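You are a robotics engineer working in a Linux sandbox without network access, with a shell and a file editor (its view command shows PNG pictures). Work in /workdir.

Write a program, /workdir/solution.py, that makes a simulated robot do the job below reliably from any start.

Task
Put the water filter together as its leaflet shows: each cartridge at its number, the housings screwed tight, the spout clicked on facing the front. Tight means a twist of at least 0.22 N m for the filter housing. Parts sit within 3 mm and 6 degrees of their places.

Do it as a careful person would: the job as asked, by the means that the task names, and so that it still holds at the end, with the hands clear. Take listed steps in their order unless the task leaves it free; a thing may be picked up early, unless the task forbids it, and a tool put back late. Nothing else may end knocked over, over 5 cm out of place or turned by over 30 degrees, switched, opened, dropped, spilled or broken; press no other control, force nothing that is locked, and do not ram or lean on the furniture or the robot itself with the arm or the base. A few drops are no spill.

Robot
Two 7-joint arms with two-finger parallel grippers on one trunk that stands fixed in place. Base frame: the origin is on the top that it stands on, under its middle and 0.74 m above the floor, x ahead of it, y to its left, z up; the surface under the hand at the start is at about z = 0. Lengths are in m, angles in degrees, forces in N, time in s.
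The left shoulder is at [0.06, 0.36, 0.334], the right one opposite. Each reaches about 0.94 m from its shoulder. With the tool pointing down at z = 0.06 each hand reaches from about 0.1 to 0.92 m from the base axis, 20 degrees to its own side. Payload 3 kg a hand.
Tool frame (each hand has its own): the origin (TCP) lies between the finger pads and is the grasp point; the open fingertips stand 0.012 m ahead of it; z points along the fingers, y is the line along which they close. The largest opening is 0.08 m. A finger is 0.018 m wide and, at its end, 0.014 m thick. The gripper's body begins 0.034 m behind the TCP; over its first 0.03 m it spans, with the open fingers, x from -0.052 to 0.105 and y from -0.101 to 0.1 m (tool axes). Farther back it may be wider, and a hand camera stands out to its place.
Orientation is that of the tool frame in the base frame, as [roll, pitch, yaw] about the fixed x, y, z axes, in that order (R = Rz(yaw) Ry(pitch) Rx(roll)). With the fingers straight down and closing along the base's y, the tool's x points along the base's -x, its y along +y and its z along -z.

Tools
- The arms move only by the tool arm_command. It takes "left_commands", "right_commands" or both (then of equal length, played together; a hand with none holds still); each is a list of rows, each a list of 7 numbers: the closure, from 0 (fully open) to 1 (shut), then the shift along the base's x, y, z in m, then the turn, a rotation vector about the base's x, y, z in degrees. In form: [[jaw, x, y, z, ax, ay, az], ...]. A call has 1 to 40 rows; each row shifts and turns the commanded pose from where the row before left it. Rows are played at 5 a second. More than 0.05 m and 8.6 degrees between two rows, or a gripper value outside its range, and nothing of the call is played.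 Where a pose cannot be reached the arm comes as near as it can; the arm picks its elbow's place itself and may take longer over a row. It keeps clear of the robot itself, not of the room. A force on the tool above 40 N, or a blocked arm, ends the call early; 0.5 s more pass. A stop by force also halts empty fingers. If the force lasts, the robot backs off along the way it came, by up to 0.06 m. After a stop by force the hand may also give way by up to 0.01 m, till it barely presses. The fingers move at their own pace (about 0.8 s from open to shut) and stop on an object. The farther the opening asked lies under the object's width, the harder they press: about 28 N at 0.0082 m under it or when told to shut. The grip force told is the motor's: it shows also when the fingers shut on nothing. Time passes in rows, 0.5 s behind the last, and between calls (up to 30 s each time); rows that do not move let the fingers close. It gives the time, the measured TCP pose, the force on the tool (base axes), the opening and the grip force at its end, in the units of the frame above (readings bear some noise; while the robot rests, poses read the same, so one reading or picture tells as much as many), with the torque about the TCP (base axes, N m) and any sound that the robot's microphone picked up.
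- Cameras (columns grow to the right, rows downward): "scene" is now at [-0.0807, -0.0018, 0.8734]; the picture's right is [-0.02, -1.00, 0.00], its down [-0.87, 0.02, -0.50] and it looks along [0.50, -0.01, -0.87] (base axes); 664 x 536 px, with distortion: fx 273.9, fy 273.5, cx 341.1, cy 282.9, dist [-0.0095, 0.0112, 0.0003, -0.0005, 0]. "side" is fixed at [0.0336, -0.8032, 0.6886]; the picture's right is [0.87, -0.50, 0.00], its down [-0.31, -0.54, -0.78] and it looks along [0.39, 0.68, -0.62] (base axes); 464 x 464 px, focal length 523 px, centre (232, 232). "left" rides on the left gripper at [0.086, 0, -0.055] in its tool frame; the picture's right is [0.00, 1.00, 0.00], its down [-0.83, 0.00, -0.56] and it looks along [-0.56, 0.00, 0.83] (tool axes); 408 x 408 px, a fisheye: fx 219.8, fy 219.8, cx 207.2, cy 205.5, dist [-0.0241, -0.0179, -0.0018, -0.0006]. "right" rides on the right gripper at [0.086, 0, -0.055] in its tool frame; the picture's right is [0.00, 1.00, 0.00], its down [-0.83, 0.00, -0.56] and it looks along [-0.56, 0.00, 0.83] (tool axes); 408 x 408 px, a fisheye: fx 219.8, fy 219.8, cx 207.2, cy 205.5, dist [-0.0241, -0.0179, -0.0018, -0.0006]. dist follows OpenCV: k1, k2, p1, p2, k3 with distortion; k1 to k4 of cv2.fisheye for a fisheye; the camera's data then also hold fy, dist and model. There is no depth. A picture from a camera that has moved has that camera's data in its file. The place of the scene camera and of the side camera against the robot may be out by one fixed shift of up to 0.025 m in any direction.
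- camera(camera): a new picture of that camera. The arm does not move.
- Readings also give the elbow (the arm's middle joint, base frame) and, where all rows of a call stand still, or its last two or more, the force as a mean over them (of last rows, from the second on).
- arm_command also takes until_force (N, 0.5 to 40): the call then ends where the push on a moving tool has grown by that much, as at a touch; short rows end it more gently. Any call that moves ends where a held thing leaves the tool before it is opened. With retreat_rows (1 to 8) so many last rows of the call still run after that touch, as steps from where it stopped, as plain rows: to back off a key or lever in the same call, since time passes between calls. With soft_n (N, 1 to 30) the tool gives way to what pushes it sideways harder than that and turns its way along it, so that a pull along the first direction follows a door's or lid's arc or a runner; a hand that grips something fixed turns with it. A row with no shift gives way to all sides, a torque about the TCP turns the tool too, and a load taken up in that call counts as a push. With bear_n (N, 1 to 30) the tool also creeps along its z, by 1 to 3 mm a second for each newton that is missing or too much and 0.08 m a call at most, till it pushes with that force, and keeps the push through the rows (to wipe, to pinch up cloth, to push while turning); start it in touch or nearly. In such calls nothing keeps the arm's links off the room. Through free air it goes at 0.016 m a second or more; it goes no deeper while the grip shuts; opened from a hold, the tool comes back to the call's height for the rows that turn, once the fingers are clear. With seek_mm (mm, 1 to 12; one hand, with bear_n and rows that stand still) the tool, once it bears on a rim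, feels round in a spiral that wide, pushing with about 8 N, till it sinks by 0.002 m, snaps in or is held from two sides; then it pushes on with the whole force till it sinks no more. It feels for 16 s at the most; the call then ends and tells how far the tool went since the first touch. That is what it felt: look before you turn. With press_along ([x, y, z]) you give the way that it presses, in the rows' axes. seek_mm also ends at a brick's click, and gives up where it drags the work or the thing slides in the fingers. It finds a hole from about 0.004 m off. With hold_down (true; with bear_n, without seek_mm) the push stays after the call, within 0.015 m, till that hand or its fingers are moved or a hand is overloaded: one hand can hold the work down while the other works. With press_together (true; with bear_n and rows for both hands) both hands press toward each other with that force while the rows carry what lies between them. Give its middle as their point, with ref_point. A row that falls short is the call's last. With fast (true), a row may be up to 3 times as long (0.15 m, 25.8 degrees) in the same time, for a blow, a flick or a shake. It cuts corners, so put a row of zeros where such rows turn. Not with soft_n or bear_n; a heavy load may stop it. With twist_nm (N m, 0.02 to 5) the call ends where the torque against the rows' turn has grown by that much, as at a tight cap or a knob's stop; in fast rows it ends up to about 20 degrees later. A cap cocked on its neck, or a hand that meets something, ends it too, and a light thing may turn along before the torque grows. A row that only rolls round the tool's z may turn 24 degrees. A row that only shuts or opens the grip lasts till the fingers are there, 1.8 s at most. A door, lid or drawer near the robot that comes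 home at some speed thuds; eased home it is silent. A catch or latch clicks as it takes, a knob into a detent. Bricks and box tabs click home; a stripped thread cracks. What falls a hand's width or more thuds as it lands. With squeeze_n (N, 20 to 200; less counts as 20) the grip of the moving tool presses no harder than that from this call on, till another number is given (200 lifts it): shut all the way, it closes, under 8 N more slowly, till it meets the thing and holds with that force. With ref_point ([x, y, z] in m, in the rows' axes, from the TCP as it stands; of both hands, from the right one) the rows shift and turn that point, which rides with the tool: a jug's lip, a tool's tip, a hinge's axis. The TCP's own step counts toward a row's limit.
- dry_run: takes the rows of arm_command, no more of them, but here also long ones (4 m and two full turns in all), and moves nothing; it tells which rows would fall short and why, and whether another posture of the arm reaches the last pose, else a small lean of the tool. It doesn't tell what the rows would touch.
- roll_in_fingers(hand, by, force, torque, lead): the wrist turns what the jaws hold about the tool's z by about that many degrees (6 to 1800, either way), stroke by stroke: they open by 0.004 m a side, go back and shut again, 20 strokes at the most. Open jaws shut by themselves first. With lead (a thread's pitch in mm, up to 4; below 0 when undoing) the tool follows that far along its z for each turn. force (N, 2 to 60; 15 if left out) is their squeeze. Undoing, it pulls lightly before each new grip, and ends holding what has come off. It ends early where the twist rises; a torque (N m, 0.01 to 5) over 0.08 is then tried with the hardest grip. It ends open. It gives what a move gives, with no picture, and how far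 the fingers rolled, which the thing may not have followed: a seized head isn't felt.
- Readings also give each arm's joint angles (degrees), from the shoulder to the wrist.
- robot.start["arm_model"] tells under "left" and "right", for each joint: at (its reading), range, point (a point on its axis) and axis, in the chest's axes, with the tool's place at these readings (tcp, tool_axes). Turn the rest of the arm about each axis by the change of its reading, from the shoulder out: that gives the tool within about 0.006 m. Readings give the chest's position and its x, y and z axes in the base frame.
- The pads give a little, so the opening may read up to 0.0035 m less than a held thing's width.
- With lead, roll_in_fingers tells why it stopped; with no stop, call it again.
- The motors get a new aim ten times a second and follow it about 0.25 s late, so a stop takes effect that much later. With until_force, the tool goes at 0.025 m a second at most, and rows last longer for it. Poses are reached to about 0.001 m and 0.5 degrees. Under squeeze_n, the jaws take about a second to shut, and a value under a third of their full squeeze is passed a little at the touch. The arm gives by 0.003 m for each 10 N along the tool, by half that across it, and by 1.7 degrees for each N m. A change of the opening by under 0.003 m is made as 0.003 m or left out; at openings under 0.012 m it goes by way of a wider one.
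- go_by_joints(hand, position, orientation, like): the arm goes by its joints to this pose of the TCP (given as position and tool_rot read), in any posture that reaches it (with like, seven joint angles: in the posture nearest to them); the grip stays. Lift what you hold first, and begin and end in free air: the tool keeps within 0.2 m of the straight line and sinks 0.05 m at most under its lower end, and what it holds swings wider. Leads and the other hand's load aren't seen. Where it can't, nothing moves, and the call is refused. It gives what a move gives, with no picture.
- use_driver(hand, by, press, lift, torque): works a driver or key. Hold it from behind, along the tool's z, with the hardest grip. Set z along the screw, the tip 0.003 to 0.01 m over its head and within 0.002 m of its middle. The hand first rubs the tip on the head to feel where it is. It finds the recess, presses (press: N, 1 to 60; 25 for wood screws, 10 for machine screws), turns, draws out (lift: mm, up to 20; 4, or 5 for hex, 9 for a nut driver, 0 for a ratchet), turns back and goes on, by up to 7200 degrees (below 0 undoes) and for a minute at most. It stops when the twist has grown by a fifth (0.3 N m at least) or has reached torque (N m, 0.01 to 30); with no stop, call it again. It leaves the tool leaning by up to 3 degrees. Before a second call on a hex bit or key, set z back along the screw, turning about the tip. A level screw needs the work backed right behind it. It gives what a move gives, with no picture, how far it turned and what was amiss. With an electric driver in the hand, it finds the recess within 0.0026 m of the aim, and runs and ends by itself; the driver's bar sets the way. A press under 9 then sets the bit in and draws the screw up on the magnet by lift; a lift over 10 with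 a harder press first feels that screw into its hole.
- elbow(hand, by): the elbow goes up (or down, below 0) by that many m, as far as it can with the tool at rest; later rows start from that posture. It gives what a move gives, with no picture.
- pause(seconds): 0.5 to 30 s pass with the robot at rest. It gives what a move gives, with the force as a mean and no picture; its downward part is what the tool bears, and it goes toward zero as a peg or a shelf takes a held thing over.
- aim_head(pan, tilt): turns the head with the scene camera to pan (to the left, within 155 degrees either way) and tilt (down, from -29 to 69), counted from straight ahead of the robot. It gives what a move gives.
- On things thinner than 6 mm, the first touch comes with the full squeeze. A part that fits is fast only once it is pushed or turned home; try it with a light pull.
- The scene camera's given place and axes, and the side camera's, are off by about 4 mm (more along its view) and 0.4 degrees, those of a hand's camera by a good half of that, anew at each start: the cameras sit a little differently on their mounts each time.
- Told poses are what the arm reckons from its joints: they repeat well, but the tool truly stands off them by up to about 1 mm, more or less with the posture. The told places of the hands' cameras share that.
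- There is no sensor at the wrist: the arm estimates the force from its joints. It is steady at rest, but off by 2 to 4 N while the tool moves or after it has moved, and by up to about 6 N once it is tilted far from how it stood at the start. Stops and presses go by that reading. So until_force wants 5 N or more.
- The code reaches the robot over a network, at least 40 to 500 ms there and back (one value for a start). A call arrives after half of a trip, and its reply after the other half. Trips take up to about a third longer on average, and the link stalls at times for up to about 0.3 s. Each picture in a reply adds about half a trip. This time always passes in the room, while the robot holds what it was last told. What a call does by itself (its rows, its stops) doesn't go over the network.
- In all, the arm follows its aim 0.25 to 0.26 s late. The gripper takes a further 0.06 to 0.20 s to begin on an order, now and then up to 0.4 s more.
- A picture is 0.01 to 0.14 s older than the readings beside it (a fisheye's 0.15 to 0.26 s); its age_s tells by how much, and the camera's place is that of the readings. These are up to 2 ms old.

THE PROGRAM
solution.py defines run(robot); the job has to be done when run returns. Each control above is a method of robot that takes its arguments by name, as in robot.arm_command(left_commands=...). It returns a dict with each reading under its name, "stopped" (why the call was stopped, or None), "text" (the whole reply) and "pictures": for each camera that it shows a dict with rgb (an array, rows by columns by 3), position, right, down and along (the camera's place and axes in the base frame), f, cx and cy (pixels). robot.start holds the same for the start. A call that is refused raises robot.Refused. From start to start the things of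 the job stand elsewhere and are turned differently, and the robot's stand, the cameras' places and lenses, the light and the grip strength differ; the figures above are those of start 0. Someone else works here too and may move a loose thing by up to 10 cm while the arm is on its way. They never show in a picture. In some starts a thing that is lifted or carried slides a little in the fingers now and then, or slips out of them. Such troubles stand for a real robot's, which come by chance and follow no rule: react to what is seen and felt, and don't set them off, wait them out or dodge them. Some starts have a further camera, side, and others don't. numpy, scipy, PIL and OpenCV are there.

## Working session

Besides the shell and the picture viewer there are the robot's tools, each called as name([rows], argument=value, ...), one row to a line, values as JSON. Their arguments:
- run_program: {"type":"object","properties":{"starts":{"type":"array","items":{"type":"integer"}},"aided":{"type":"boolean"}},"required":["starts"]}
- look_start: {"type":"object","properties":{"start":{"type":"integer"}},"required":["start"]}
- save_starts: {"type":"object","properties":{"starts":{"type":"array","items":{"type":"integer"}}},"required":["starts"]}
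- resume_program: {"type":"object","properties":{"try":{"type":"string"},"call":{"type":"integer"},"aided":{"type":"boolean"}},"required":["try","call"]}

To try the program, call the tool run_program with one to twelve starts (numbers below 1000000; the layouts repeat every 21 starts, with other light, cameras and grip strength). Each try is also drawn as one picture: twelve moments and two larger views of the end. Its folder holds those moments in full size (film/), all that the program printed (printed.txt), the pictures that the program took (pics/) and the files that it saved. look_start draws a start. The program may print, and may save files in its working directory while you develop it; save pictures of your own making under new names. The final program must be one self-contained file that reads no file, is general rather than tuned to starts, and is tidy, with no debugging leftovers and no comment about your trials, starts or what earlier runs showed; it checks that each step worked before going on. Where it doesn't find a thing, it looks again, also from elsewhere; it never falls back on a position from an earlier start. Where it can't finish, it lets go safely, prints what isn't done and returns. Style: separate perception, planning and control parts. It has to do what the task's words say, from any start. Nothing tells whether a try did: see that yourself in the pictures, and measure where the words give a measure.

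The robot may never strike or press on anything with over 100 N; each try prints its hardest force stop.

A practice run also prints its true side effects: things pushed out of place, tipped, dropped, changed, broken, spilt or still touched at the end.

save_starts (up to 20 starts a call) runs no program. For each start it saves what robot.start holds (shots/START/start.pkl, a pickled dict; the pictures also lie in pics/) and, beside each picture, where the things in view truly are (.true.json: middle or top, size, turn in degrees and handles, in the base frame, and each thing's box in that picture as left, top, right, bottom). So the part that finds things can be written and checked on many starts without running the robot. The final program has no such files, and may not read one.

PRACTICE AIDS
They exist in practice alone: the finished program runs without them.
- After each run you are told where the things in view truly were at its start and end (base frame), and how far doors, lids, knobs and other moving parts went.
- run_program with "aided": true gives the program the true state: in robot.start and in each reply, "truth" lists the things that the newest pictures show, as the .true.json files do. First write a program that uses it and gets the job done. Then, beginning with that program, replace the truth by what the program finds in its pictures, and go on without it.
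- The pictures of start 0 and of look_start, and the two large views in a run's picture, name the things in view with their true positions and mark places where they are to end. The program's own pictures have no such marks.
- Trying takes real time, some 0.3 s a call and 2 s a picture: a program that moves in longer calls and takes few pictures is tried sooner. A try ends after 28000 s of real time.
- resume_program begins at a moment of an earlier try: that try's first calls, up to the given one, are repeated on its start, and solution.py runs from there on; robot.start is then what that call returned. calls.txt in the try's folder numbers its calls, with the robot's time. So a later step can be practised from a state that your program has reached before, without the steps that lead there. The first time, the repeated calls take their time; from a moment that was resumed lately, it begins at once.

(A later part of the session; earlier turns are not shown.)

```bash
cd /workdir; cat src/d_perception.py
```

```text
# ======================================================================================
# Perception
# ======================================================================================

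LENS_LIMIT, FAR = 1.02, 1.5
WORK_AREA = Block((-0.1, -0.76, -0.01), (0.8, 0.72, 0.01))
TABLE_AROUND_BASE = Block((-0.4, -0.67, -0.01), (0.43, 0.62, 0.01))
# Hue and saturation of each colour in the plane of (red - green, green - blue), and the width in hue.
HUES = {"red": (10, 0.15, 0.33, 22), "orange": (55, 0.36, 0.48, 22), "wood": (42, 0.08, 0.2, 20),
        "green": (140, 0.15, 0.35, 30), "blue": (-130, 0.2, 0.4, 30), "glass": (-130, 0.05, 0.15, 35)}
# The saturations between which a pale colour fades out.
PALE = {"white": (0.25, 0.15), "black": (0.25, 0.15), "steel": (0.25, 0.15), "wood": (0.56, 0.44)}
CELL = 0.004
LEAST_MERIT, SURE_MERIT, BEYOND_DOUBT = 0.15, 0.25, 0.6
CAMERA_SPREAD = (0.003, 0.003, 0.004, 0.4, 0.4, 0.4)
ON_TABLE = (0.03, 0.03, 1e-5, 1e-3, 1e-3, 30.0)
AT_REST = (0.005, 0.005, 1e-5, 1e-3, 1e-3, 10.0)
ASKEW = (0.006, 0.006, 0.004, 12.0, 12.0, 12.0)
BASE_AT_REST = (0.002, 0.002, 1e-5, 1e-3, 1e-3, 0.5)
ON_SEAT = (0.0007, 0.0007, 0.005, 5.0, 5.0, 10.0)
IN_HAND = (0.002, 0.0003, 0.002, 0.3, 2.0, 10.0)
RING_IN_HAND = (0.002, 0.0001, 1e-5, 4.0, 4.0, 0.1)
SLIDES = [np.eye(4), shift(0, 0, -0.005), shift(0.005, 0, 0), shift(-0.005, 0, 0), turn(Y, 8), turn(Y, -8)]
RING_SLIDES = [np.eye(4), shift(0.005, 0, 0), shift(-0.005, 0, 0), turn(Y, 12), turn(Y, -12), turn(X, 12), turn(X, -12)]
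SEARCH_ORDER = [HOUSING, CAP, RING, CARTRIDGES[1], CARTRIDGES[2], CARTRIDGES[0], SPOUT]


def on_table(spots, known):
    """Which spots of the table's plane lie on the table; the first of the known things is the base."""
    x, y, _ = TABLE_AROUND_BASE.middle + (known[0].pose[:3, 3] if known else WORK_AREA.middle)
    return (np.abs(spots[..., 0] - x) < TABLE_AROUND_BASE.half[0]) & (np.abs(spots[..., 1] - y) < TABLE_AROUND_BASE.half[1])


class Camera:
    """A fisheye on a hand. Its error against the told place is a shift and a rotation vector."""

    def __init__(self, picture):
        self.focal, self.centre = np.array([picture["f"], picture["fy"]]), np.array([picture["cx"], picture["cy"]])
        self.bend = np.poly1d([value for k in picture["dist"][3::-1] for value in (k, 0)] + [1, 0])
        self.error = np.zeros(6)
        rows, columns = picture["rgb"].shape[:2]
        offsets = (np.dstack(np.meshgrid(np.arange(columns), np.arange(rows))) - self.centre) / self.focal
        angles = np.linspace(0, 1.35, 100)
        angle = np.interp(length(offsets), self.bend(angles), angles)[..., None]
        self.rays = np.dstack([unit(offsets) * np.sin(angle), np.cos(angle)]).astype(np.float32)
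        self.lit = length(offsets) < LENS_LIMIT

    def project(self, points):
        aside = np.hypot(points[..., 0], points[..., 1]) + 1e-9
        radius = self.bend(np.minimum(np.arctan2(aside, points[..., 2]), 1.35))
        return self.centre + self.focal * points[..., :2] * (radius / aside)[..., None]


class View:
    """A picture, scaled so that the bare table is of value 1, and which of its pixels the robot hides."""

    def __init__(self, picture, camera, robot_balls, things):
        self.camera = camera
        self.told = frame(picture["position"], Rotation.from_matrix(
            np.transpose([picture["right"], picture["down"], picture["along"]])).as_matrix())
        self.range = self.range_up_to(robot_balls) * camera.lit
        self.open = self.range >= FAR
        rays = camera.rays @ self.pose[:3, :3].T
        self.ground = self.pose[:3, 3] + rays * self.pose[2, 3] / np.maximum(-rays[..., 2:], 1e-3)
        self.rgb = self.balanced(picture["rgb"].astype(np.float32) + 2, things)
        self.shares = {}

    @property
    def pose(self):
        return self.told @ shift(self.camera.error[:3]) @ turn(self.camera.error[3:])

    def project(self, points):
        return self.camera.project(carry(inverse(self.pose), points))

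    @staticmethod
    def sample(image, pixels):
        flat = pixels.reshape(-1, pixels.shape[-2], 2).astype(np.float32)
        values = cv2.remap(image.astype(np.float32, copy=False), flat, None, cv2.INTER_LINEAR)
        return values.reshape(pixels.shape[:-1] + image.shape[2:])

    def range_up_to(self, balls):
        """For each pixel, how far the line of sight runs before it meets one of the balls."""
        middles = carry(inverse(self.pose), balls[:, :3])
        ahead = (middles[:, 2] > -balls[:, 3]) & (length(middles) > balls[:, 3] + 0.02)
        middles, radii = middles[ahead].astype(np.float32), balls[ahead, 3].astype(np.float32)
        met = self.camera.rays[::2, ::2] @ unit(middles).T > np.cos(np.arcsin(radii / length(middles)) + 0.02)
        coarse = np.where(met, length(middles) - radii / 2, FAR).min(-1)
        return cv2.resize(coarse, self.camera.lit.shape[::-1], interpolation=cv2.INTER_NEAREST)

    def shows(self, points, others):
        """Which of the points neither the robot nor one of the other things hides."""
        ways = self.pose[:3, 3] - points
        shown = self.sample(self.range, self.project(points)) > length(ways)
        rays = points + unit(ways) * np.minimum(np.linspace(0.005, 0.16, 24)[:, None], length(ways))[..., None]
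        for other in others:
            if shown.any() and length(points - other.middle).min() < 0.2 + other.kind.radius:
                shown[shown] = other.distance(rays[:, shown]).min(0) > 0.0015
        return shown

    def covered(self, things, margin=3):
        mask = np.zeros(self.open.shape, np.uint8)
        for thing in things:
            corners = cv2.convexHull(self.project(carry(thing.pose, thing.kind.skin)).round().astype(np.int32))
            cv2.fillConvexPoly(mask, corners, 1)
            cv2.polylines(mask, [corners], True, 1, 2 * margin)
        return mask > 0

    def balanced(self, rgb, things):
        small = np.s_[1::4, 1::4]
        bare = on_table(self.ground[small], things) & (self.open & ~self.covered(things))[small]
        colours = cv2.blur(rgb, (4, 4))[small]
        table = typical = np.median(colours[bare if bare.sum() > 100 else self.open[small]], axis=0)
        for tolerance in (0.35, 0.25, 0.2):
            ratio = np.log(colours / table)
            plain = (bare & (np.abs(ratio.mean(-1)) < tolerance) & (np.ptp(ratio, axis=-1) < 0.15))[..., None]
            sums = cv2.GaussianBlur(np.dstack([colours * plain, plain]).astype(np.float32), (0, 0), 7)
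            table = (sums[..., :3] + 0.02 * typical) / (sums[..., 3:] + 0.02)
        return rgb / cv2.resize(table.astype(np.float32), rgb.shape[1::-1])

    def share(self, colour):
        """For each pixel, from 0 to 1, how much it looks like that colour."""
        if colour not in self.shares:
            rgb = cv2.GaussianBlur(self.rgb, (0, 0), 0.7)
            red, green, blue = np.moveaxis(rgb / np.maximum(rgb.max(-1, keepdims=True), 0.5), -1, 0)
            saturation, brightness = np.hypot(red - green, green - blue), rgb.mean(-1)
            if colour in HUES:
                hue, faint, full, width = HUES[colour]
                off = (np.degrees(np.arctan2(green - blue, red - green)) - hue + 180) % 360 - 180
                share = ramp(saturation, faint, full) * np.exp(-(off / width) ** 4)
            elif colour == "steel":
                disc = cv2.getStructuringElement(cv2.MORPH_ELLIPSE, (5, 5))
                contrast = ramp(cv2.morphologyEx(np.log(brightness), cv2.MORPH_GRADIENT, disc), 0.12, 0.4)
                sheen = np.maximum(ramp(cv2.blur(red - blue, (3, 3)), 0.02, 0.06), ramp(brightness, 1.15, 1.4))
                share = (contrast + sheen) / 2
            else:
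                share = ramp(brightness, *((1.05, 1.5) if colour == "white" else (0.75, 0.5)))
            self.shares[colour] = share * ramp(saturation, *PALE[colour]) if colour in PALE else share
        return self.shares[colour]

    def evidence(self, colour, known):
        """The share of a colour and a mask of the pixels that known things cannot account for, as two channels."""
        alike = [thing for thing in known if colour in PALE or thing.kind is LEAFLET
                 or thing.kind is not BASE and any(colour == shown for shown, _, _ in thing.kind.colours)]
        usable = self.open & on_table(self.ground, known) if colour in PALE else self.open | (self.share(colour) > 0.5)
        usable &= ~self.covered(alike)
        return np.dstack([self.share(colour) * usable, usable]).astype(np.float32)


def colour_score(thing, views, known):
    """How well the colours at a thing's place bear it out, and how much of it is in sight of the best view."""
    score, weights, sight = 0.0, 1e-6, np.zeros(len(views))
    for colour, points, weight in thing.kind.colours:
        placed = carry(thing.pose, points)
        found = np.array([view.shows(placed, known) @ view.sample(view.evidence(colour, known), view.project(placed))
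                          for view in views]) / len(placed)
        score += weight * found[:, 0].sum()
        weights += max(weight, 0) * found[:, 1].sum()
        sight += max(weight, 0) * found[:, 1]
    return score / weights, sight.max() / thing.kind.weight


def visible_edges(thing, view, others):
    """Points on the edges that a thing shows in a view, with their tangents, outward directions and tones."""
    edges, eye = thing.kind.edges, carry(inverse(thing.pose), view.pose[:3, 3])
    sight, tangents, radii = edges["point"] - eye, edges["tangent"], edges["radius"][:, None]
    square = sight - tangents * np.sum(sight * tangents, axis=1, keepdims=True)
    sine = np.minimum(radii / (length(square)[:, None] + 1e-9), 1)
    outward = unit(np.cross(sight, tangents)) * edges["side"][:, None]
    points = edges["point"] + radii * (outward * np.sqrt(1 - sine ** 2) - unit(square) * sine)
    sight, depths = unit(points - eye), np.geomspace(0.002, 0.11, 12)[:, None, None]
    beside = points + 0.0008 * outward
    free = nearest_surface(thing.kind.solids, beside - sight * depths[3:]).min(0) > -0.0003
    alone = nearest_surface(thing.kind.solids, beside + sight * np.vstack([depths, 0 * depths[:1]])).min(0) > 0
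    shown = free & (alone | ~edges["silhouette"]) & (sine[:, 0] < 0.9)
    points = carry(thing.pose, points)
    if shown.any():
        shown[shown] = view.shows(points[shown], others)
    turned = thing.pose[:3, :3].T
    return points[shown], tangents[shown] @ turned, outward[shown] @ turned, edges["tone"][shown]


def edge_offsets(view, pixels, normals, tones, reach):
    """How far along its normal each edge lies from where it was expected, in pixels, and how clear it is."""
    offsets = np.arange(-round(2 * reach) - 4, round(2 * reach) + 5) / 2
    sideways = normals[:, ::-1] * (1, -1)
    spots = pixels[:, None] + normals[:, None] * offsets[:, None]
    colours = np.mean([view.sample(view.rgb, spots + sideways[:, None] * side) for side in (-1, 0, 1)], axis=0)
    changes = (colours[:, :-2] - colours[:, 2:]) / (0.4 + 0.6 * colours[:, 1:-1].mean(-1, keepdims=True))
    changes = cv2.GaussianBlur(changes, (5, 1), 1.0)
    either_way = np.hypot(changes.mean(-1), 1.5 * (changes[..., 0] - changes[..., 2]))
    falls = np.where(tones.any(1)[:, None], np.einsum("nkc,nc->nk", changes, tones), either_way)
    before, here, after, offsets = falls[:, :-2], falls[:, 1:-1], falls[:, 2:], offsets[2:-2]
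    peaks = np.where((here >= before) & (here > after), np.sqrt(ramp(here, 0.015, 0.3)), 0)
    best = np.arange(len(pixels)), np.argmax(peaks * np.exp(-0.7 * (offsets / reach) ** 2), axis=1)
    between = 0.5 * (before - after)[best] / np.minimum((before - 2 * here + after)[best], -1e-9)
    return offsets[best[1]] + 0.5 * np.clip(between, -1, 1), ramp(peaks[best], 0.1, 0.55)


def fit(thing, views, others, spread, doubt=0.005, pivot=None, camera=None):
    """Moves a thing until its edges match the pictures, and tells the share of them that do.

    `spread` is how freely it may shift along and turn about the pivot's axes, `doubt` how far off it may be at first.
    With `camera`, that camera's error is adjusted as well.
    """
    thing, start, moved, support = Thing(thing.kind, thing.pose), thing.pose, np.zeros(6), 0.0
    pivot = shift(thing.middle) if pivot is None else pivot
    axes, stiffness = pivot[:3, :3], 1 / np.r_[spread, CAMERA_SPREAD] ** 2
    for narrowing in (1, 1, 0.7, 0.5, 0.35, 0.25, 0.15, 0.1):
        rows, misses, weights = [], [], []
        for view in views:
            points, tangents, outward, tones = visible_edges(thing, view, others)
            if not len(points):
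                continue
            pixels, eye = view.project(points), view.pose
            slopes = np.stack([view.project(points + 1e-5 * axis) - pixels for axis in np.eye(3)], -1) / 1e-5
            normals = unit(np.einsum("npx,nx->np", slopes, tangents))[:, ::-1] * (1, -1)
            pulls = np.einsum("np,npx->nx", normals, slopes)
            signs = np.sign(np.sum(pulls * outward, axis=1, keepdims=True))
            normals, pulls = normals * signs, pulls * signs
            reach = np.clip(narrowing * doubt * np.median(length(pulls)), 1.8, 16)
            offsets, clarity = edge_offsets(view, pixels, normals, tones, reach)
            of_thing = [pulls @ axes, np.radians(np.cross(points - carry(pivot, moved[:3]), pulls) @ axes)]
            of_camera = np.c_[-pulls @ eye[:3, :3], -np.radians(np.cross(points - eye[:3, 3], pulls) @ eye[:3, :3])]
            rows.append(np.hstack(of_thing + [of_camera * (view.camera is camera)]))
            misses.append(offsets)
            weights.append(np.c_[clarity, np.full(len(points), reach)])
        if not rows:
            break
        rows, misses, (clarity, reach) = np.vstack(rows), np.concatenate(misses), np.vstack(weights).T
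        so_far, change = np.r_[moved, camera.error if camera else np.zeros(6)], np.zeros(12)
        for scale in (0.8, 0.5, 0.35):
            trust = clarity / (1 + ((misses - rows @ change) / (scale * reach)) ** 2) ** 2
            change = np.linalg.solve(rows.T @ (rows * trust[:, None]) + np.diag(stiffness),
                                     rows.T @ (trust * misses) - stiffness * so_far)
        moved += change[:6]
        thing.pose = pivot @ shift(moved[:3]) @ turn(moved[3:]) @ inverse(pivot) @ start
        if camera:
            camera.error = camera.error + change[6:]
        support = np.sum(clarity * np.exp(-((misses - rows @ change) / 1.2) ** 2)) / max(len(misses), 24)
    return thing, support


class Sweep:
    """Searches a part of the table for things, by the colours that the views show at their would-be places."""

    def __init__(self, views, middle=None, radius=None):
        low, high = WORK_AREA.middle - WORK_AREA.half, WORK_AREA.middle + WORK_AREA.half
        if middle is not None:
            low, high = np.maximum(low, middle - radius - 0.07), np.minimum(high, middle + radius + 0.07)
        self.views, self.pixels = views, {}
        self.spots = np.stack(np.meshgrid(*(np.arange(low[i], high[i], CELL) for i in (0, 1)), [0.0], indexing="ij"), -1)[:, :, 0]
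        self.wanted = np.ones(self.spots.shape[:2], bool) if middle is None else length((self.spots - middle)[..., :2]) < radius

    def layer(self, level, evidence):
        """The evidence of all views together on one level plane."""
        if level not in self.pixels:
            self.pixels[level] = [view.project(self.spots + level * CELL * Z).astype(np.float32) for view in self.views]
        return sum(view.sample(image, pixels) for view, image, pixels in zip(self.views, evidence, self.pixels[level]))

    def scores(self, colours, stances, known):
        """For each stance and spot, how well the views agree with coloured points there."""
        evidence = {colour: [view.evidence(colour, known) for view in self.views] for colour, _, _ in colours}
        least_seen = 0.7 * np.sqrt(len(self.views)) * sum(max(weight, 0) for _, _, weight in colours)
        layers, maps, (rows, columns), margin = {}, [], self.wanted.shape, 65
        for stance in stances:
            found, seen = np.zeros((2, rows, columns), np.float32)
            for colour, points, weight in colours:
                for i, j, level in np.round(carry(stance, points) / CELL).astype(int) + (margin, margin, 0):
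                    if (colour, level) not in layers:
                        layers[colour, level] = np.pad(np.moveaxis(self.layer(level, evidence[colour]), -1, 0),
                                                       ((0, 0), (margin, margin), (margin, margin)))
                    window = layers[colour, level][:, i:i + rows, j:j + columns] / len(points)
                    found += weight * window[0]
                    seen += max(weight, 0) * window[1]
            maps.append(found / np.maximum(seen, least_seen))
        return np.array(maps) * (self.wanted & on_table(self.spots, known))

    def guesses(self, kind, stances, known, count):
        """The likeliest poses of a thing of that kind, no two of them alike."""
        scores = self.scores(kind.colours, stances, known)
        for index in np.argsort(-scores.max(0), axis=None)[:400]:
            i, j = np.unravel_index(index, self.wanted.shape)
            best = np.argmax(scores[:, i, j])
            if scores[best, i, j] > 0.15:
                guess = Thing(kind, shift(self.spots[i, j]) @ stances[best])
                scores[:, max(i - 3, 0):i + 4, max(j - 3, 0):j + 4] = 0
                if is_possible(guess, known):
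                    yield guess
                    count -= 1
            if not count:
                return

    def askew(self, kind, known):
        """Judged guesses for a thing that leans on something, around the place where its colour shows most."""
        heights = np.arange(0.01, 0.16, 0.008)
        blobs = self.scores([(kind.colours[0][0], filling(0.012, -0.004, 0.004, 2), 1)], [shift(z * Z) for z in heights], known)
        level, i, j = np.unravel_index(np.argmax(blobs), blobs.shape)
        near, found = Sweep(self.views, self.spots[i, j], 0.045), []
        for attitudes in attitudes_of(kind):
            stances = [shift(z * Z - attitude[:3, :3] @ kind.middle) @ attitude
                       for z in heights[level] + np.arange(-8, 9) * CELL for attitude in attitudes]
            stances = [stance for stance in stances if Thing(kind, stance).floor > -0.004]
            for guess in near.guesses(kind, stances, known, 1) if stances else []:
                found.append(judged(judged(guess, self.views, known, ASKEW, 0.008)[1], self.views, known, ASKEW, 0.004))
        return [(0.85 * merit, thing) for merit, thing in found if is_possible(thing, known)]

    def find(self, kind, known, expected=None, fallen=False):
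        """The thing of that kind that the views bear out best, or None. An expected one is given some preference."""
        count = 4 if kind.colours[0][0] in PALE else 2
        guesses = [guess for stances in stances_of(kind) for guess in self.guesses(kind, stances, known, count)]
        guesses += [guess.reversed() for guess in guesses if kind is HOUSING and 45 < guess.lean < 135]
        found = [judged(guess, self.views, known, ON_TABLE, 0.008) for guess in guesses]
        if best_of(found):
            found += [judged(guess, self.views, known, ON_TABLE, 0.004) for guess in nudged(best_of(found))]
        if expected:
            merit, thing = judged(expected, self.views, known, ON_TABLE, 0.004)
            found.append((1.5 * merit, thing))
        if fallen and kind.symmetric and not best_of(found, BEYOND_DOUBT):
            found += self.askew(kind, known)
        thing = best_of(found)
        return thing.reversed() if thing and fallen and is_reversed(thing, self.views, known) else thing


def stances_of(kind):
    """Groups of poses, with the middle over the origin, in which a thing may rest."""
    def spun(pose, yaws):
        return [turn(Z, yaw) @ pose for yaw in yaws]

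    if kind is RING:
        return [[shift(0, 0, floor)] for floor in (REST_TOP, 0, DECK)]
    if kind is CAP:
        return [[np.eye(4)], [shift(0, 0, DECK)], spun(kind.lying, range(0, 180, 12))]
    if kind in (BASE, LEAFLET):
        return [spun(np.eye(4), range(-30, 31, 3))]
    if kind is REST:
        return [spun(np.eye(4), range(-90, 90, 4))]
    if kind is SPOUT:
        return [spun(pose, range(0, 360, 12)) for pose in [np.eye(4)] + LYING_SPOUTS]
    return [[np.eye(4)], spun(kind.lying, range(0, 360, 12))] + [[kind.inverted]] * (kind is HOUSING)


def attitudes_of(kind):
    """Orientations of a round thing, in groups of the same lean."""
    return [[turn(Z, yaw) @ turn(Y, lean) for yaw in np.linspace(0, 360, int(18 * np.sin(np.radians(lean))) + 2)[1:]]
            for lean in range(0, 181 if kind is HOUSING else 91, 15)]


def is_reversed(thing, views, known):
    """Whether a cartridge's printed number, which sits nearer to its top, shows nearer to its foot."""
    if thing.kind not in CARTRIDGES:
        return False
    spokes, steps = ring_of(60), []
    for view, levels in itertools.product(views, (NUMBER_TOP, thing.kind.height - NUMBER_TOP)):
        points = carry(thing.pose, spokes * thing.kind.radius + levels[:, None, None] * Z)
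        sight = view.pose[:3, 3] - points
        usable = (np.sum(unit(sight) * (spokes @ thing.pose[:3, :3].T), -1) > 0.3) & (length(sight) < 0.35)
        usable &= view.shows(points.reshape(-1, 3), known).reshape(usable.shape)
        shades = np.log(view.sample(view.rgb.mean(-1), view.project(points)) + 0.05)
        bends = np.abs(np.roll(shades, 2, 1) - 2 * shades + np.roll(shades, -2, 1))
        steps.append(bends[usable & np.roll(usable, 2, 1) & np.roll(usable, -2, 1)])
    upper, lower = np.concatenate(steps[::2]), np.concatenate(steps[1::2])
    return min(len(upper), len(lower)) > 20 and lower.mean() > 1.5 * upper.mean() + 0.02


def nudged(thing):
    """Other starts for a fit, which may otherwise hang on a highlight or a shadow."""
    return [Thing(thing.kind, shift(0.005 * spoke) @ thing.pose) for spoke in ring_of(4)]


def is_possible(thing, known):
    """Whether a thing would be clear of the known ones, with something to rest on."""
    points = carry(thing.pose, thing.kind.colours[0][1])
    if thing.kind is not LEAFLET and nearest_surface(known + POST, points).min() < -0.003:
        return False
    return thing.floor < 0.008 or nearest_surface(known, carry(thing.pose, thing.kind.skin)).min() < 0.008


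def judged(guess, views, known, spread, doubt, pivot=None):
    """The merit of a guess once it is fitted, from 0 to 1, and the fitted thing.

    Colour helps to search the table for a grey thing but says little from close by; there its edges count twice.
    """
    thing, support = fit(guess, views, known, spread, doubt, pivot)
    if spread not in (ON_TABLE, ASKEW) and thing.kind.colours[0][0] in PALE:
        return support ** 2, thing
    score, sight = colour_score(thing, views, known)
    return max(score, 0) * support * ramp(sight, 0.1, 0.4), thing


def best_of(judgements, least=LEAST_MERIT):
    merit, thing = max(judgements, key=lambda pair: pair[0], default=(0.0, None))
    return thing if merit > least else None


def find_in_hand(load, tool, view):
    """A held part's pose in the tool's frame, as the hand's own camera shows it, or None."""
    if load.kind is RING:
        slides, spread, pivot = RING_SLIDES, RING_IN_HAND, tool @ shift(load.middle * (1, 0, 1))
    else:
        foot, axis = load.pose[:3, 3], unit(load.pose[:3, 2] * (1, 0, 1))
        slides, spread = SLIDES + ([] if load.kind.symmetric else [turn(Z, 10), turn(Z, -10)]), IN_HAND
        pivot = tool @ frame(foot - axis * (foot @ axis), np.c_[np.cross(Y, axis), Y, axis])
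    found = [judged(Thing(load.kind, pivot @ slide @ inverse(pivot) @ tool @ load.pose), [view], [], spread, 0.003, pivot)
             for slide in slides]
    thing = best_of(found + [(1.3 * found[0][0], found[0][1])])
    return thing and Thing(load.kind, inverse(tool) @ thing.pose)


def is_in_hand(load, tool, view):
    """Whether the hand's own camera shows a part just there in the tool's frame."""
    return judged(Thing(load.kind, tool @ load.pose), [view], [], ON_SEAT[:2] + (0.001, 2.0, 2.0, 1.0), 0.002)[0] > 0.4


class Scene:
    """What stands on the table, as far as the pictures have shown it."""

    def __init__(self):
        self.base, self.fixtures, self.loose, self.filled, self.fallen = None, [], [], [], set()

    def place_of(self, seat):
        return self.base.pose @ seat.pose

    def mounted(self, but=None):
        return [Thing(seat.kind, self.place_of(seat)) for seat in self.filled if seat is not but]

    def things(self, but=None):
        if not self.base:
            return []
        return [thing for thing in [self.base] + self.fixtures + self.loose if thing is not but] + self.mounted(but)

    def find_fixtures(self, views):
        sweep = Sweep(views)
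        base = sweep.find(BASE, [], self.base)
        leaflet = base and sweep.find(LEAFLET, [base])
        if not leaflet:
            raise Lost("the base and its leaflet were not seen")
        self.base, self.fixtures = base, [leaflet]

    def calibrate(self, camera, views):
        """Finds how a camera sits on its hand, from views of the base from several sides."""
        for doubt in (0.008, 0.003):
            self.base, _ = fit(self.base, views, self.mounted(), ON_TABLE, doubt, camera=camera)

    def find_parts(self, views, held):
        """Looks for all parts that are neither mounted nor held; the colourful ones first, since they are the surest."""
        self.find_fixtures(views)
        sweep, self.loose = Sweep(views), []
        self.fixtures += filter(None, [sweep.find(REST, self.things())])
        wanted = [seat.kind for seat in SEATS if seat not in self.filled]
        for kind in held:
            wanted.remove(kind)
        for kind in sorted(wanted, key=SEARCH_ORDER.index):
            part = sweep.find(kind, self.things(), fallen=kind in self.fallen)
            seats = [seat for seat in self.open_seats() if seat.kind is kind and kind in self.fallen
                     and (sits_on(part, self.place_of(seat)) if part else self.inspect(seat, views))]
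            if seats:
                self.filled.append(seats[0])
            elif part:
                self.loose.append(part)

    def open_seats(self):
        """The seats on which a falling part could have come to rest as it should."""
        empty = [seat for seat in SEATS if seat not in self.filled]
        return [seat for seat in empty if seat.kind is empty[0].kind]

    def track(self, part, view):
        """Brings a loose part's pose up to date, and forgets the part if it is nowhere near."""
        others, spread = self.things(but=part), ASKEW if part.is_askew else AT_REST
        found = (best_of([judged(guess, [view], others, spread, 0.004) for guess in [part] + nudged(part)], SURE_MERIT)
                 or Sweep([view], part.middle, 0.13).find(part.kind, others, part))
        if not found:
            self.loose.remove(part)
            raise Lost(f"the {part.kind.name} is no longer where it was")
        part.pose = (found.reversed() if part.kind in self.fallen and is_reversed(found, [view], others) else found).pose

    def track_neighbours(self, middle, view, held=()):
        """Follows the loose parts around a place if they have plainly left their spots."""
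        for part in self.loose:
            others = self.things(but=part) + list(held)
            if length(part.middle - middle) < 0.25:
                score, sight = colour_score(part, [view], others)
                if sight > 0.6 and score < 0.15:
                    found = Sweep([view], part.middle, 0.13).find(part.kind, others, part)
                    part.pose = found.pose if found else part.pose

    def track_base(self, view, held=()):
        """Brings the base's pose up to date, if enough of it is in sight."""
        others = self.things(but=self.base) + list(held)
        if len(visible_edges(self.base, view, others)[0]) >= 25:
            base, support = fit(self.base, [view], others, BASE_AT_REST, 0.003)
            if support < 0.35:
                raise Lost("the base is not where it was")
            self.base = base

    def inspect(self, seat, views):
        """The part on a seat, with its pose in the seat's frame, or None if there is none."""
        place = self.place_of(seat)
        guesses = [Thing(seat.kind, place @ stance) for stance in stances_on(seat)]
        thing = best_of([judged(guess, views, self.things(but=seat), ON_SEAT, 0.003) for guess in guesses])
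        return thing and Thing(seat.kind, inverse(place) @ thing.pose)


def sits_on(part, place):
    """Whether a part has come to rest on a seat so that it only needs working down."""
    x, y, z = carry(inverse(place), part.middle) - part.kind.middle
    return np.hypot(x, y) < 0.007 and -0.004 < z < 0.02 and part.lean < (35 if part.kind is RING else 12)


def stances_on(seat):
    """Poses, in a seat's frame, in which a part may have come to rest on it."""
    if seat.kind is RING:
        cocked = shift(0, 0, 0.0095) @ turn(Y, 20) @ shift(-RING.middle)
        return [np.eye(4), shift(0, 0, NECK_TOP - DECK)] + [turn(Z, yaw) @ cocked for yaw in range(0, 360, 45)]
    return [shift(0, 0, height) @ turn(Z, yaw) for height in (0, 0.006, 0.012) for yaw in (0, 8, -8)]
```

```bash
cd /workdir; sed -n 1,290p src/e_planning.py
```

```text
# ======================================================================================
# Planning
# ======================================================================================

CLUTTER_TOP = 0.115
CORNER_FROM_BASE, NEAREST_CORNER = (0.46, -0.85), (0.72, -0.72)
LIFT = 0.15
CARRYING_HEIGHT = 0.17
RAKE_LENGTH = 0.05
PAD_TIP, PAD_HALF_WIDTH, FINGER_THICKNESS = 0.012, 0.009, 0.014
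STEEPEST, LEAST_GAP = -0.33, 0.002
CAUTIONS = (1.0, 0.7, 0.45)
SPINS = [turn(Z, yaw) for yaw in range(0, 360, 15)]
JOINT_WEIGHTS = np.array([1.0, 1.0, 1.0, 1.0, 0.8, 0.6, 0.35])
READY = np.array([10.0, -20.0, 0.0, 125.0, 0.0, 75.0, -45.0])


def grip_width(kind):
    return {RING: 2 * RING_WALL, SPOUT: 0.022}.get(kind, 2 * kind.radius)


def grip_opening(kind):
    return grip_width(kind) + 2 * {RING: 0.0045, SPOUT: 0.008}.get(kind, 0.009)


class Grip:
    """A way to hold a part: the tool's pose in the part's frame, and a cost."""

    def __init__(self, kind, tool, cost=0.0):
        self.kind, self.tool, self.cost = kind, tool, cost
        self.hand_balls = np.vstack([HAND_BALLS, finger_balls(grip_opening(kind))])
        self.load_balls = load_balls(Thing(kind, inverse(tool)))

    @property
    def spares_tube(self):
        """Whether the hand gets into this grip on the spout, and shuts, without touching the tube."""
        way = self.hand_balls[:, :3] - np.linspace(0, 0.06, 9)[:, None, None] * Z
        shut = finger_balls(grip_width(SPOUT))
        return ((nearest_surface(SPOUT.solids, carry(self.tool, way)) - self.hand_balls[:, 3]).min() > 0.002
                and (nearest_surface(SPOUT.solids[2:], carry(self.tool, shut[:, :3])) - shut[:, 3]).min() > 0.0025)


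def grip_across(kind, height, yaw, tilt, depth=0.003, cost=0.0):
    """The pads meet the part's axis at that height, `depth` ahead of the TCP."""
    return Grip(kind, shift(0, 0, height) @ pointing_down(yaw, tilt) @ shift(0, 0, -depth), cost)


def pad_drop(tilt, depth):
    """How far the lowest corner of a tilted pad lies under the point of contact."""
    return (PAD_TIP - depth) * np.cos(np.radians(tilt)) + PAD_HALF_WIDTH * abs(np.sin(np.radians(tilt)))


@functools.cache
def upright_grips(kind):
    """Grips on a standing part; those of a round part may be spun about its axis."""
    tilts = (0, 15, -15, 28, -28, 38, -38, 48, -48)
    if kind is RING:
        depth = PAD_TIP - RING_WALL + 0.0005
        return [Grip(RING, shift(0, side * RING_RADIUS, 0.0005 + pad_drop(tilt, depth)) @ pointing_down(0, tilt)
                     @ shift(np.sign(tilt) * 0.005, 0, -depth), 12 * abs(tilt))
                for tilt in (0, 12, -12, 24, -24, 36, -36) for side in (1, -1)]
    if kind is CAP:
        return [grip_across(CAP, 0.0025 + pad_drop(tilt, 0.0065), 0, tilt, 0.0065, 4 * abs(tilt)) for tilt in tilts]
    if kind is SPOUT:
        slants = (0.047, 0), (0.047, 25), (0.047, -25), (0.04, 25), (0.04, 40), (0.047, -40), (0.03, 45), (0.03, -45)
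        out_of_sight = {yaw: 500 * (abs(yaw) > 90) for yaw in range(-180, 180, 15)}
        grips = [grip_across(SPOUT, height, yaw, tilt, 0.005, 2 * abs(tilt) + 2 * abs(yaw % 180 - 90) + cost)
                 for height, tilt in slants for yaw, cost in out_of_sight.items()]
        return [grip for grip in grips if grip.spares_tube]
    return [grip_across(kind, kind.height - 0.016, 0, tilt, cost=4 * abs(tilt)) for tilt in tilts]


def lying_grips(part):
    """Grips across a part that lies on its side, clear of what it lies on. The slanted ones serve to stand it up."""
    kind, upward = part.kind, heading(part.pose[2, :2])
    depth = {SPOUT: 0.0075, CAP: 0.0065}.get(kind, 0.003)

    def height(tilt):
        if kind is CAP:
            return 0.0025 + pad_drop(tilt, depth)
        if kind is SPOUT:
            return 0.03 if tilt < 60 else 0.034
        return kind.height - 0.018 if tilt < 70 else 0.55 * kind.height

    costs = {tilt: 3 * abs(tilt - 45) for tilt in (45, 35, 28, 55, 66)} | {90: 0, 75: 60, 108: 60, 125: 120}
    grips = [grip_across(kind, height(tilt), upward + yaw + roll, side * tilt, depth, cost + 8 * abs(roll))
             for tilt, cost in costs.items() for yaw, side in ((0, 1), (180, -1)) for roll in (0, 9, -9, 18, -18)]
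    tips = np.array(rectangle(0, 0, PAD_TIP, 2 * PAD_HALF_WIDTH, grip_opening(kind) + 2 * FINGER_THICKNESS))
    return [grip for grip in grips
            if carry(part.pose @ grip.tool, tips)[:, 2].min() > part.floor + 0.0005 and (kind is not SPOUT or grip.spares_tube)]


def grips_on(part):
    if part.lean > 135:
        return [Grip(part.kind, part.kind.inverted @ grip.tool, grip.cost) for grip in upright_grips(part.kind)]
    return upright_grips(part.kind) if part.lean < 45 else lying_grips(part)


def table_gap(tool):
    """How far the gripper's body stays above the table, less a reserve."""
    return (carry(tool, HAND_BALLS[:, :3])[:, 2] - HAND_BALLS[:, 3]).min() - 0.003


def is_usable(tool):
    return tool[2, 2] < STEEPEST and table_gap(tool) > LEAST_GAP


def resting_poses(grip, upright):
    """Poses over the origin in which a part can be stood up, or laid down, from that grip."""
    if upright:
        stances = [np.eye(4)]
    else:
        stances = LYING_SPOUTS if grip.kind is SPOUT else [grip.kind.lying @ turn(Z, -heading(grip.tool[:2, 2]))]
    return [spin @ stance for stance in stances if is_usable(stance @ grip.tool) for spin in SPINS]


def load_balls(load):
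    """Balls that cover a held part, in the frame in which its pose is given."""
    kind = load.kind
    if kind is RING:
        balls = np.c_[ring_of(10) * RING_RADIUS + RING_WALL * Z, np.full(10, 0.004)]
    else:
        radius = min(0.45 * kind.radius, kind.height / 2)
        levels = np.linspace(radius, kind.height - radius, int(kind.height / 0.02) + 1)
        balls = np.vstack([np.c_[ring_of(6) * (kind.radius - radius) + z * Z, np.full(6, radius)] for z in levels])
    if kind is SPOUT:
        balls = np.vstack([balls, np.c_[SPOUT_TUBE, np.full(len(SPOUT_TUBE), 0.005)]])
    return np.c_[carry(load.pose, balls[:, :3]), balls[:, 3]]


class Reach:
    """A tool pose at work with the straight ways in and out, and once planned the arm and its posture to start from."""

    def __init__(self, tool, way_in, way_out, hand_balls, cost=0.0, grip=None, part=None, target=None):
        self.tool, self.way_in, self.way_out, self.hand_balls, self.cost = tool, way_in, way_out, hand_balls, cost
        self.grip, self.part, self.target = grip, part, target
        self.hand = self.joints = None


def back_way(tool, rise):
    """The way back along the fingers that rises by so much."""
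    return tool[:3, 2] * rise / tool[2, 2]


def spun(pose, kind):
    return [pose @ spin for spin in SPINS] if kind.symmetric else [pose]


def pick_reaches(part, grips):
    poses = [part.pose] if 45 < part.lean < 135 else spun(part.pose, part.kind)
    tools = [(grip, pose @ grip.tool) for grip, pose in itertools.product(grips, poses)]
    return [Reach(tool, back_way(tool, LIFT), back_way(tool, LIFT), grip.hand_balls, grip.cost, grip, part)
            for grip, tool in tools if is_usable(tool)]


def place_reaches(grip, targets):
    """Ways to set the held part straight down at one of the target poses."""
    tools = [(target, target @ grip.tool) for target in targets]
    return [Reach(tool, (CARRYING_HEIGHT - target[2, 3]) * Z, back_way(tool, max(0.07, LIFT + PAD_TIP - tool[2, 3])),
                  grip.hand_balls, grip=grip, target=target) for target, tool in tools if is_usable(tool)]


def bare_reaches(tools, opening, rise):
    """Ways for the empty hand straight down to one of the tool poses."""
    return [Reach(tool, rise * Z, rise * Z, np.vstack([HAND_BALLS, finger_balls(opening)]), cost) for tool, cost in tools]


def raking_reaches(part, way):
    """Ways for the shut fingertips to come down on or behind a part and to draw it along; the lower the better."""
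    balls, reaches = np.vstack([HAND_BALLS, finger_balls(0.0)]), []
    rear, top = ((carry(part.pose, part.kind.skin) - part.middle) @ np.c_[-unit(way), Z]).max(0) + (0, part.middle[2])
    drops = np.arange(0, top - part.floor, 0.001)
    for behind, yaw, tilt in itertools.product(np.linspace(0, rear + 0.018, 6), range(0, 360, 45), (0, 25, -25)):
        tool = shift(*(part.middle - behind * unit(way))[:2], top + pad_drop(tilt, 0) + 0.001) @ pointing_down(heading(way) + yaw, tilt)
        gaps = part.distance((carry(tool, balls[:, :3]) - drops[:, None, None] * Z).reshape(-1, 3)).reshape(len(drops), -1)
        touches = gaps < balls[:, 3]
        depth = np.argmax(np.r_[touches.any(1)[:-1], True])
        if not touches[depth, :len(HAND_BALLS)].any():
            cost = 4 * abs(tilt) + 300 * (1 - depth / len(drops)) + 100 * (yaw % 90 > 0)
            reaches.append(Reach(shift(-drops[depth] * Z) @ tool, LIFT * Z, way, balls, cost, part=part))
    return reaches


def lookout(hand, side, turn_count=0):
    """A tool pose high above the table from which the hand's camera sees much of it; each turn has other ones."""
    x, yaw, tilt = ((0.46, 0, 22), (0.36, 25, 5), (0.52, -20, 30), (0.4, 0, 10))[turn_count % 4]
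    sign = 1 if hand == "left" else -1
    return shift(x, sign * side, 0.36) @ pointing_down(sign * yaw, tilt)


def base_lookouts(base, arm):
    """Tool poses close above the base from which the camera sees it from three sides."""
    ahead = heading(base.middle - arm.shoulder)
    return [base.pose @ shift(*at, 0.18) @ pointing_down(ahead + yaw) for at, yaw in zip(NECKS, (45, -25, -95))]


def close_lookouts(point):
    """For each of three sides, tool poses from which the camera has a close, slanted view of the table under a point."""
    return [[shift(*point[:2], 0.22) @ pointing_down(side + yaw) @ shift(0.04, 0, 0) for yaw in (-30, 0, 30)]
            for side in (-120, 0, 120)]


def effort(start, end):
    return length((end - start) * JOINT_WEIGHTS)


class Workspace:
    """What one arm has to keep clear of while the other stands still, and the ways through it."""

    def __init__(self, hand, arms, postures, things, caution=1.0):
        other = HANDS[hand == "left"]
        self.hand, self.arm, self.now, self.things, self.caution = hand, arms[hand], postures[hand], things, caution
        self.pedestals = [self.arm.pedestal, arms[other].pedestal]
        middles, self.other_radii = arms[other].placed_balls(postures[other], COARSE_HAND)
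        self.other_middles = middles[0]
        self.corner = things[0].pose[:2, 3] + CORNER_FROM_BASE if things else NEAREST_CORNER
        self.random = np.random.default_rng(0)

    def room_gap(self, middles, radii):
        """The least distance from the things for each set of balls."""
        gaps = np.full(middles.shape[:2], 0.06)
        low = middles[..., 2] - radii < 0.33
        if low.any() and self.things:
            distances = np.min([thing.distance(middles[low]) for thing in self.things], axis=0)
            gaps[low] = distances - np.broadcast_to(radii, low.shape)[low]
        return gaps.min(1)

    def robot_slack(self, middles, radii):
        """By how much each posture keeps the distances that the robot wants from itself."""
        def between(first, second, second_radii):
            squares = length(first)[..., None] ** 2 + length(second)[..., None, :] ** 2 \
                - 2 * first @ np.swapaxes(second, -1, -2)
            return (np.sqrt(np.maximum(squares, 0)) - second_radii).min(-1)

        links = len(self.arm.balls)
        outer, hand = slice(21, None), slice(links, None)
        walls = np.minimum(self.corner[0] - middles[:, 10:, 0], middles[:, 10:, 1] - self.corner[1])
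        slack = [nearest_surface(self.pedestals, middles[:, 10:]) - radii[10:] - 0.043 * self.caution,
                 nearest_surface(POST, middles[:, 10:]) - radii[10:] - 0.015,
                 between(middles[:, 10:], self.other_middles, self.other_radii) - radii[10:] - 0.05 - 0.035 * self.caution,
                 between(middles[:, outer], middles[:, :10], radii[:10]) - radii[outer] - 0.005,
                 between(middles[:, hand], middles[:, :21], radii[:21]) - radii[hand] - 0.025 * self.caution,
                 middles[:, 5:25, 2] - radii[5:25] - 0.06,
                 walls - radii[10:] - 0.02 * self.caution]
        return np.concatenate(slack, axis=1).min(1)

    def travel_slack(self, joints, tool_balls):
        middles, radii = self.arm.placed_balls(joints, np.vstack([COARSE_HAND, tool_balls]))
        height = (middles[:, 5:, 2] - radii[5:]).min(1) - CLUTTER_TOP
        return np.c_[self.robot_slack(middles, radii), self.room_gap(middles, radii) - 0.02, height]

    def straight(self, start, goal, tool_balls, least):
        joints = np.linspace(start, goal, int(np.abs(goal - start).max() / 2) + 2)
        return all((self.travel_slack(part, tool_balls) >= least).all() for part in (joints[::5], joints))

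    def route(self, goal, tool_balls):
        """Postures to pass through, by straight moves of the joints, from the present one to the goal."""
        least = np.minimum(0, self.travel_slack([self.now, goal], tool_balls).min(0) - 0.003)

        def leg(start, end):
            if self.straight(start, end, tool_balls, least):
                return [end]
            spread = np.linspace(4, 35, 150)[:, None] / JOINT_WEIGHTS * self.random.normal(size=(150, 7))
            vias = start + self.random.uniform(0.15, 0.85, (150, 1)) * (end - start) + spread
            vias = np.clip(vias, self.arm.low + 8, self.arm.high - 8)
            vias = vias[(self.travel_slack(vias, tool_balls) > (0.005, 0.005, 0.04)).all(1)]
            for via in sorted(vias, key=lambda via: effort(start, via) + effort(via, end))[:25]:
                if self.straight(start, via, tool_balls, least) and self.straight(via, end, tool_balls, least):
                    return [via, end]
            return None

        direct = leg(self.now, goal)
        if direct:
            return direct
        for middle in (READY, (READY + goal) / 2, (READY + self.now) / 2):
            first, second = leg(self.now, middle), leg(middle, goal)
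            if first and second:
                return first + second
        return None

    def hand_gaps(self, reaches):
        """The least distance from everything, on the way out of each reach, of the open hand and of what it picks up."""
        def gaps_along(shares, balls_of):
            middles = np.concatenate([carry(reach.tool, balls_of(reach)[:, :3]) + np.outer(shares, reach.way_out)[:, None]
                                      for reach in reaches])
            return self.room_gap(middles, balls_of(reaches[0])[:, 3]).reshape(len(reaches), -1).min(1)

        part = reaches[0].part
        first = 0.02 if part and part.kind is RING and reaches[0].grip else 0
        gaps = gaps_along((first, 0.08, 0.16, 0.3, 0.5, 0.75, 1), lambda reach: reach.hand_balls)
```

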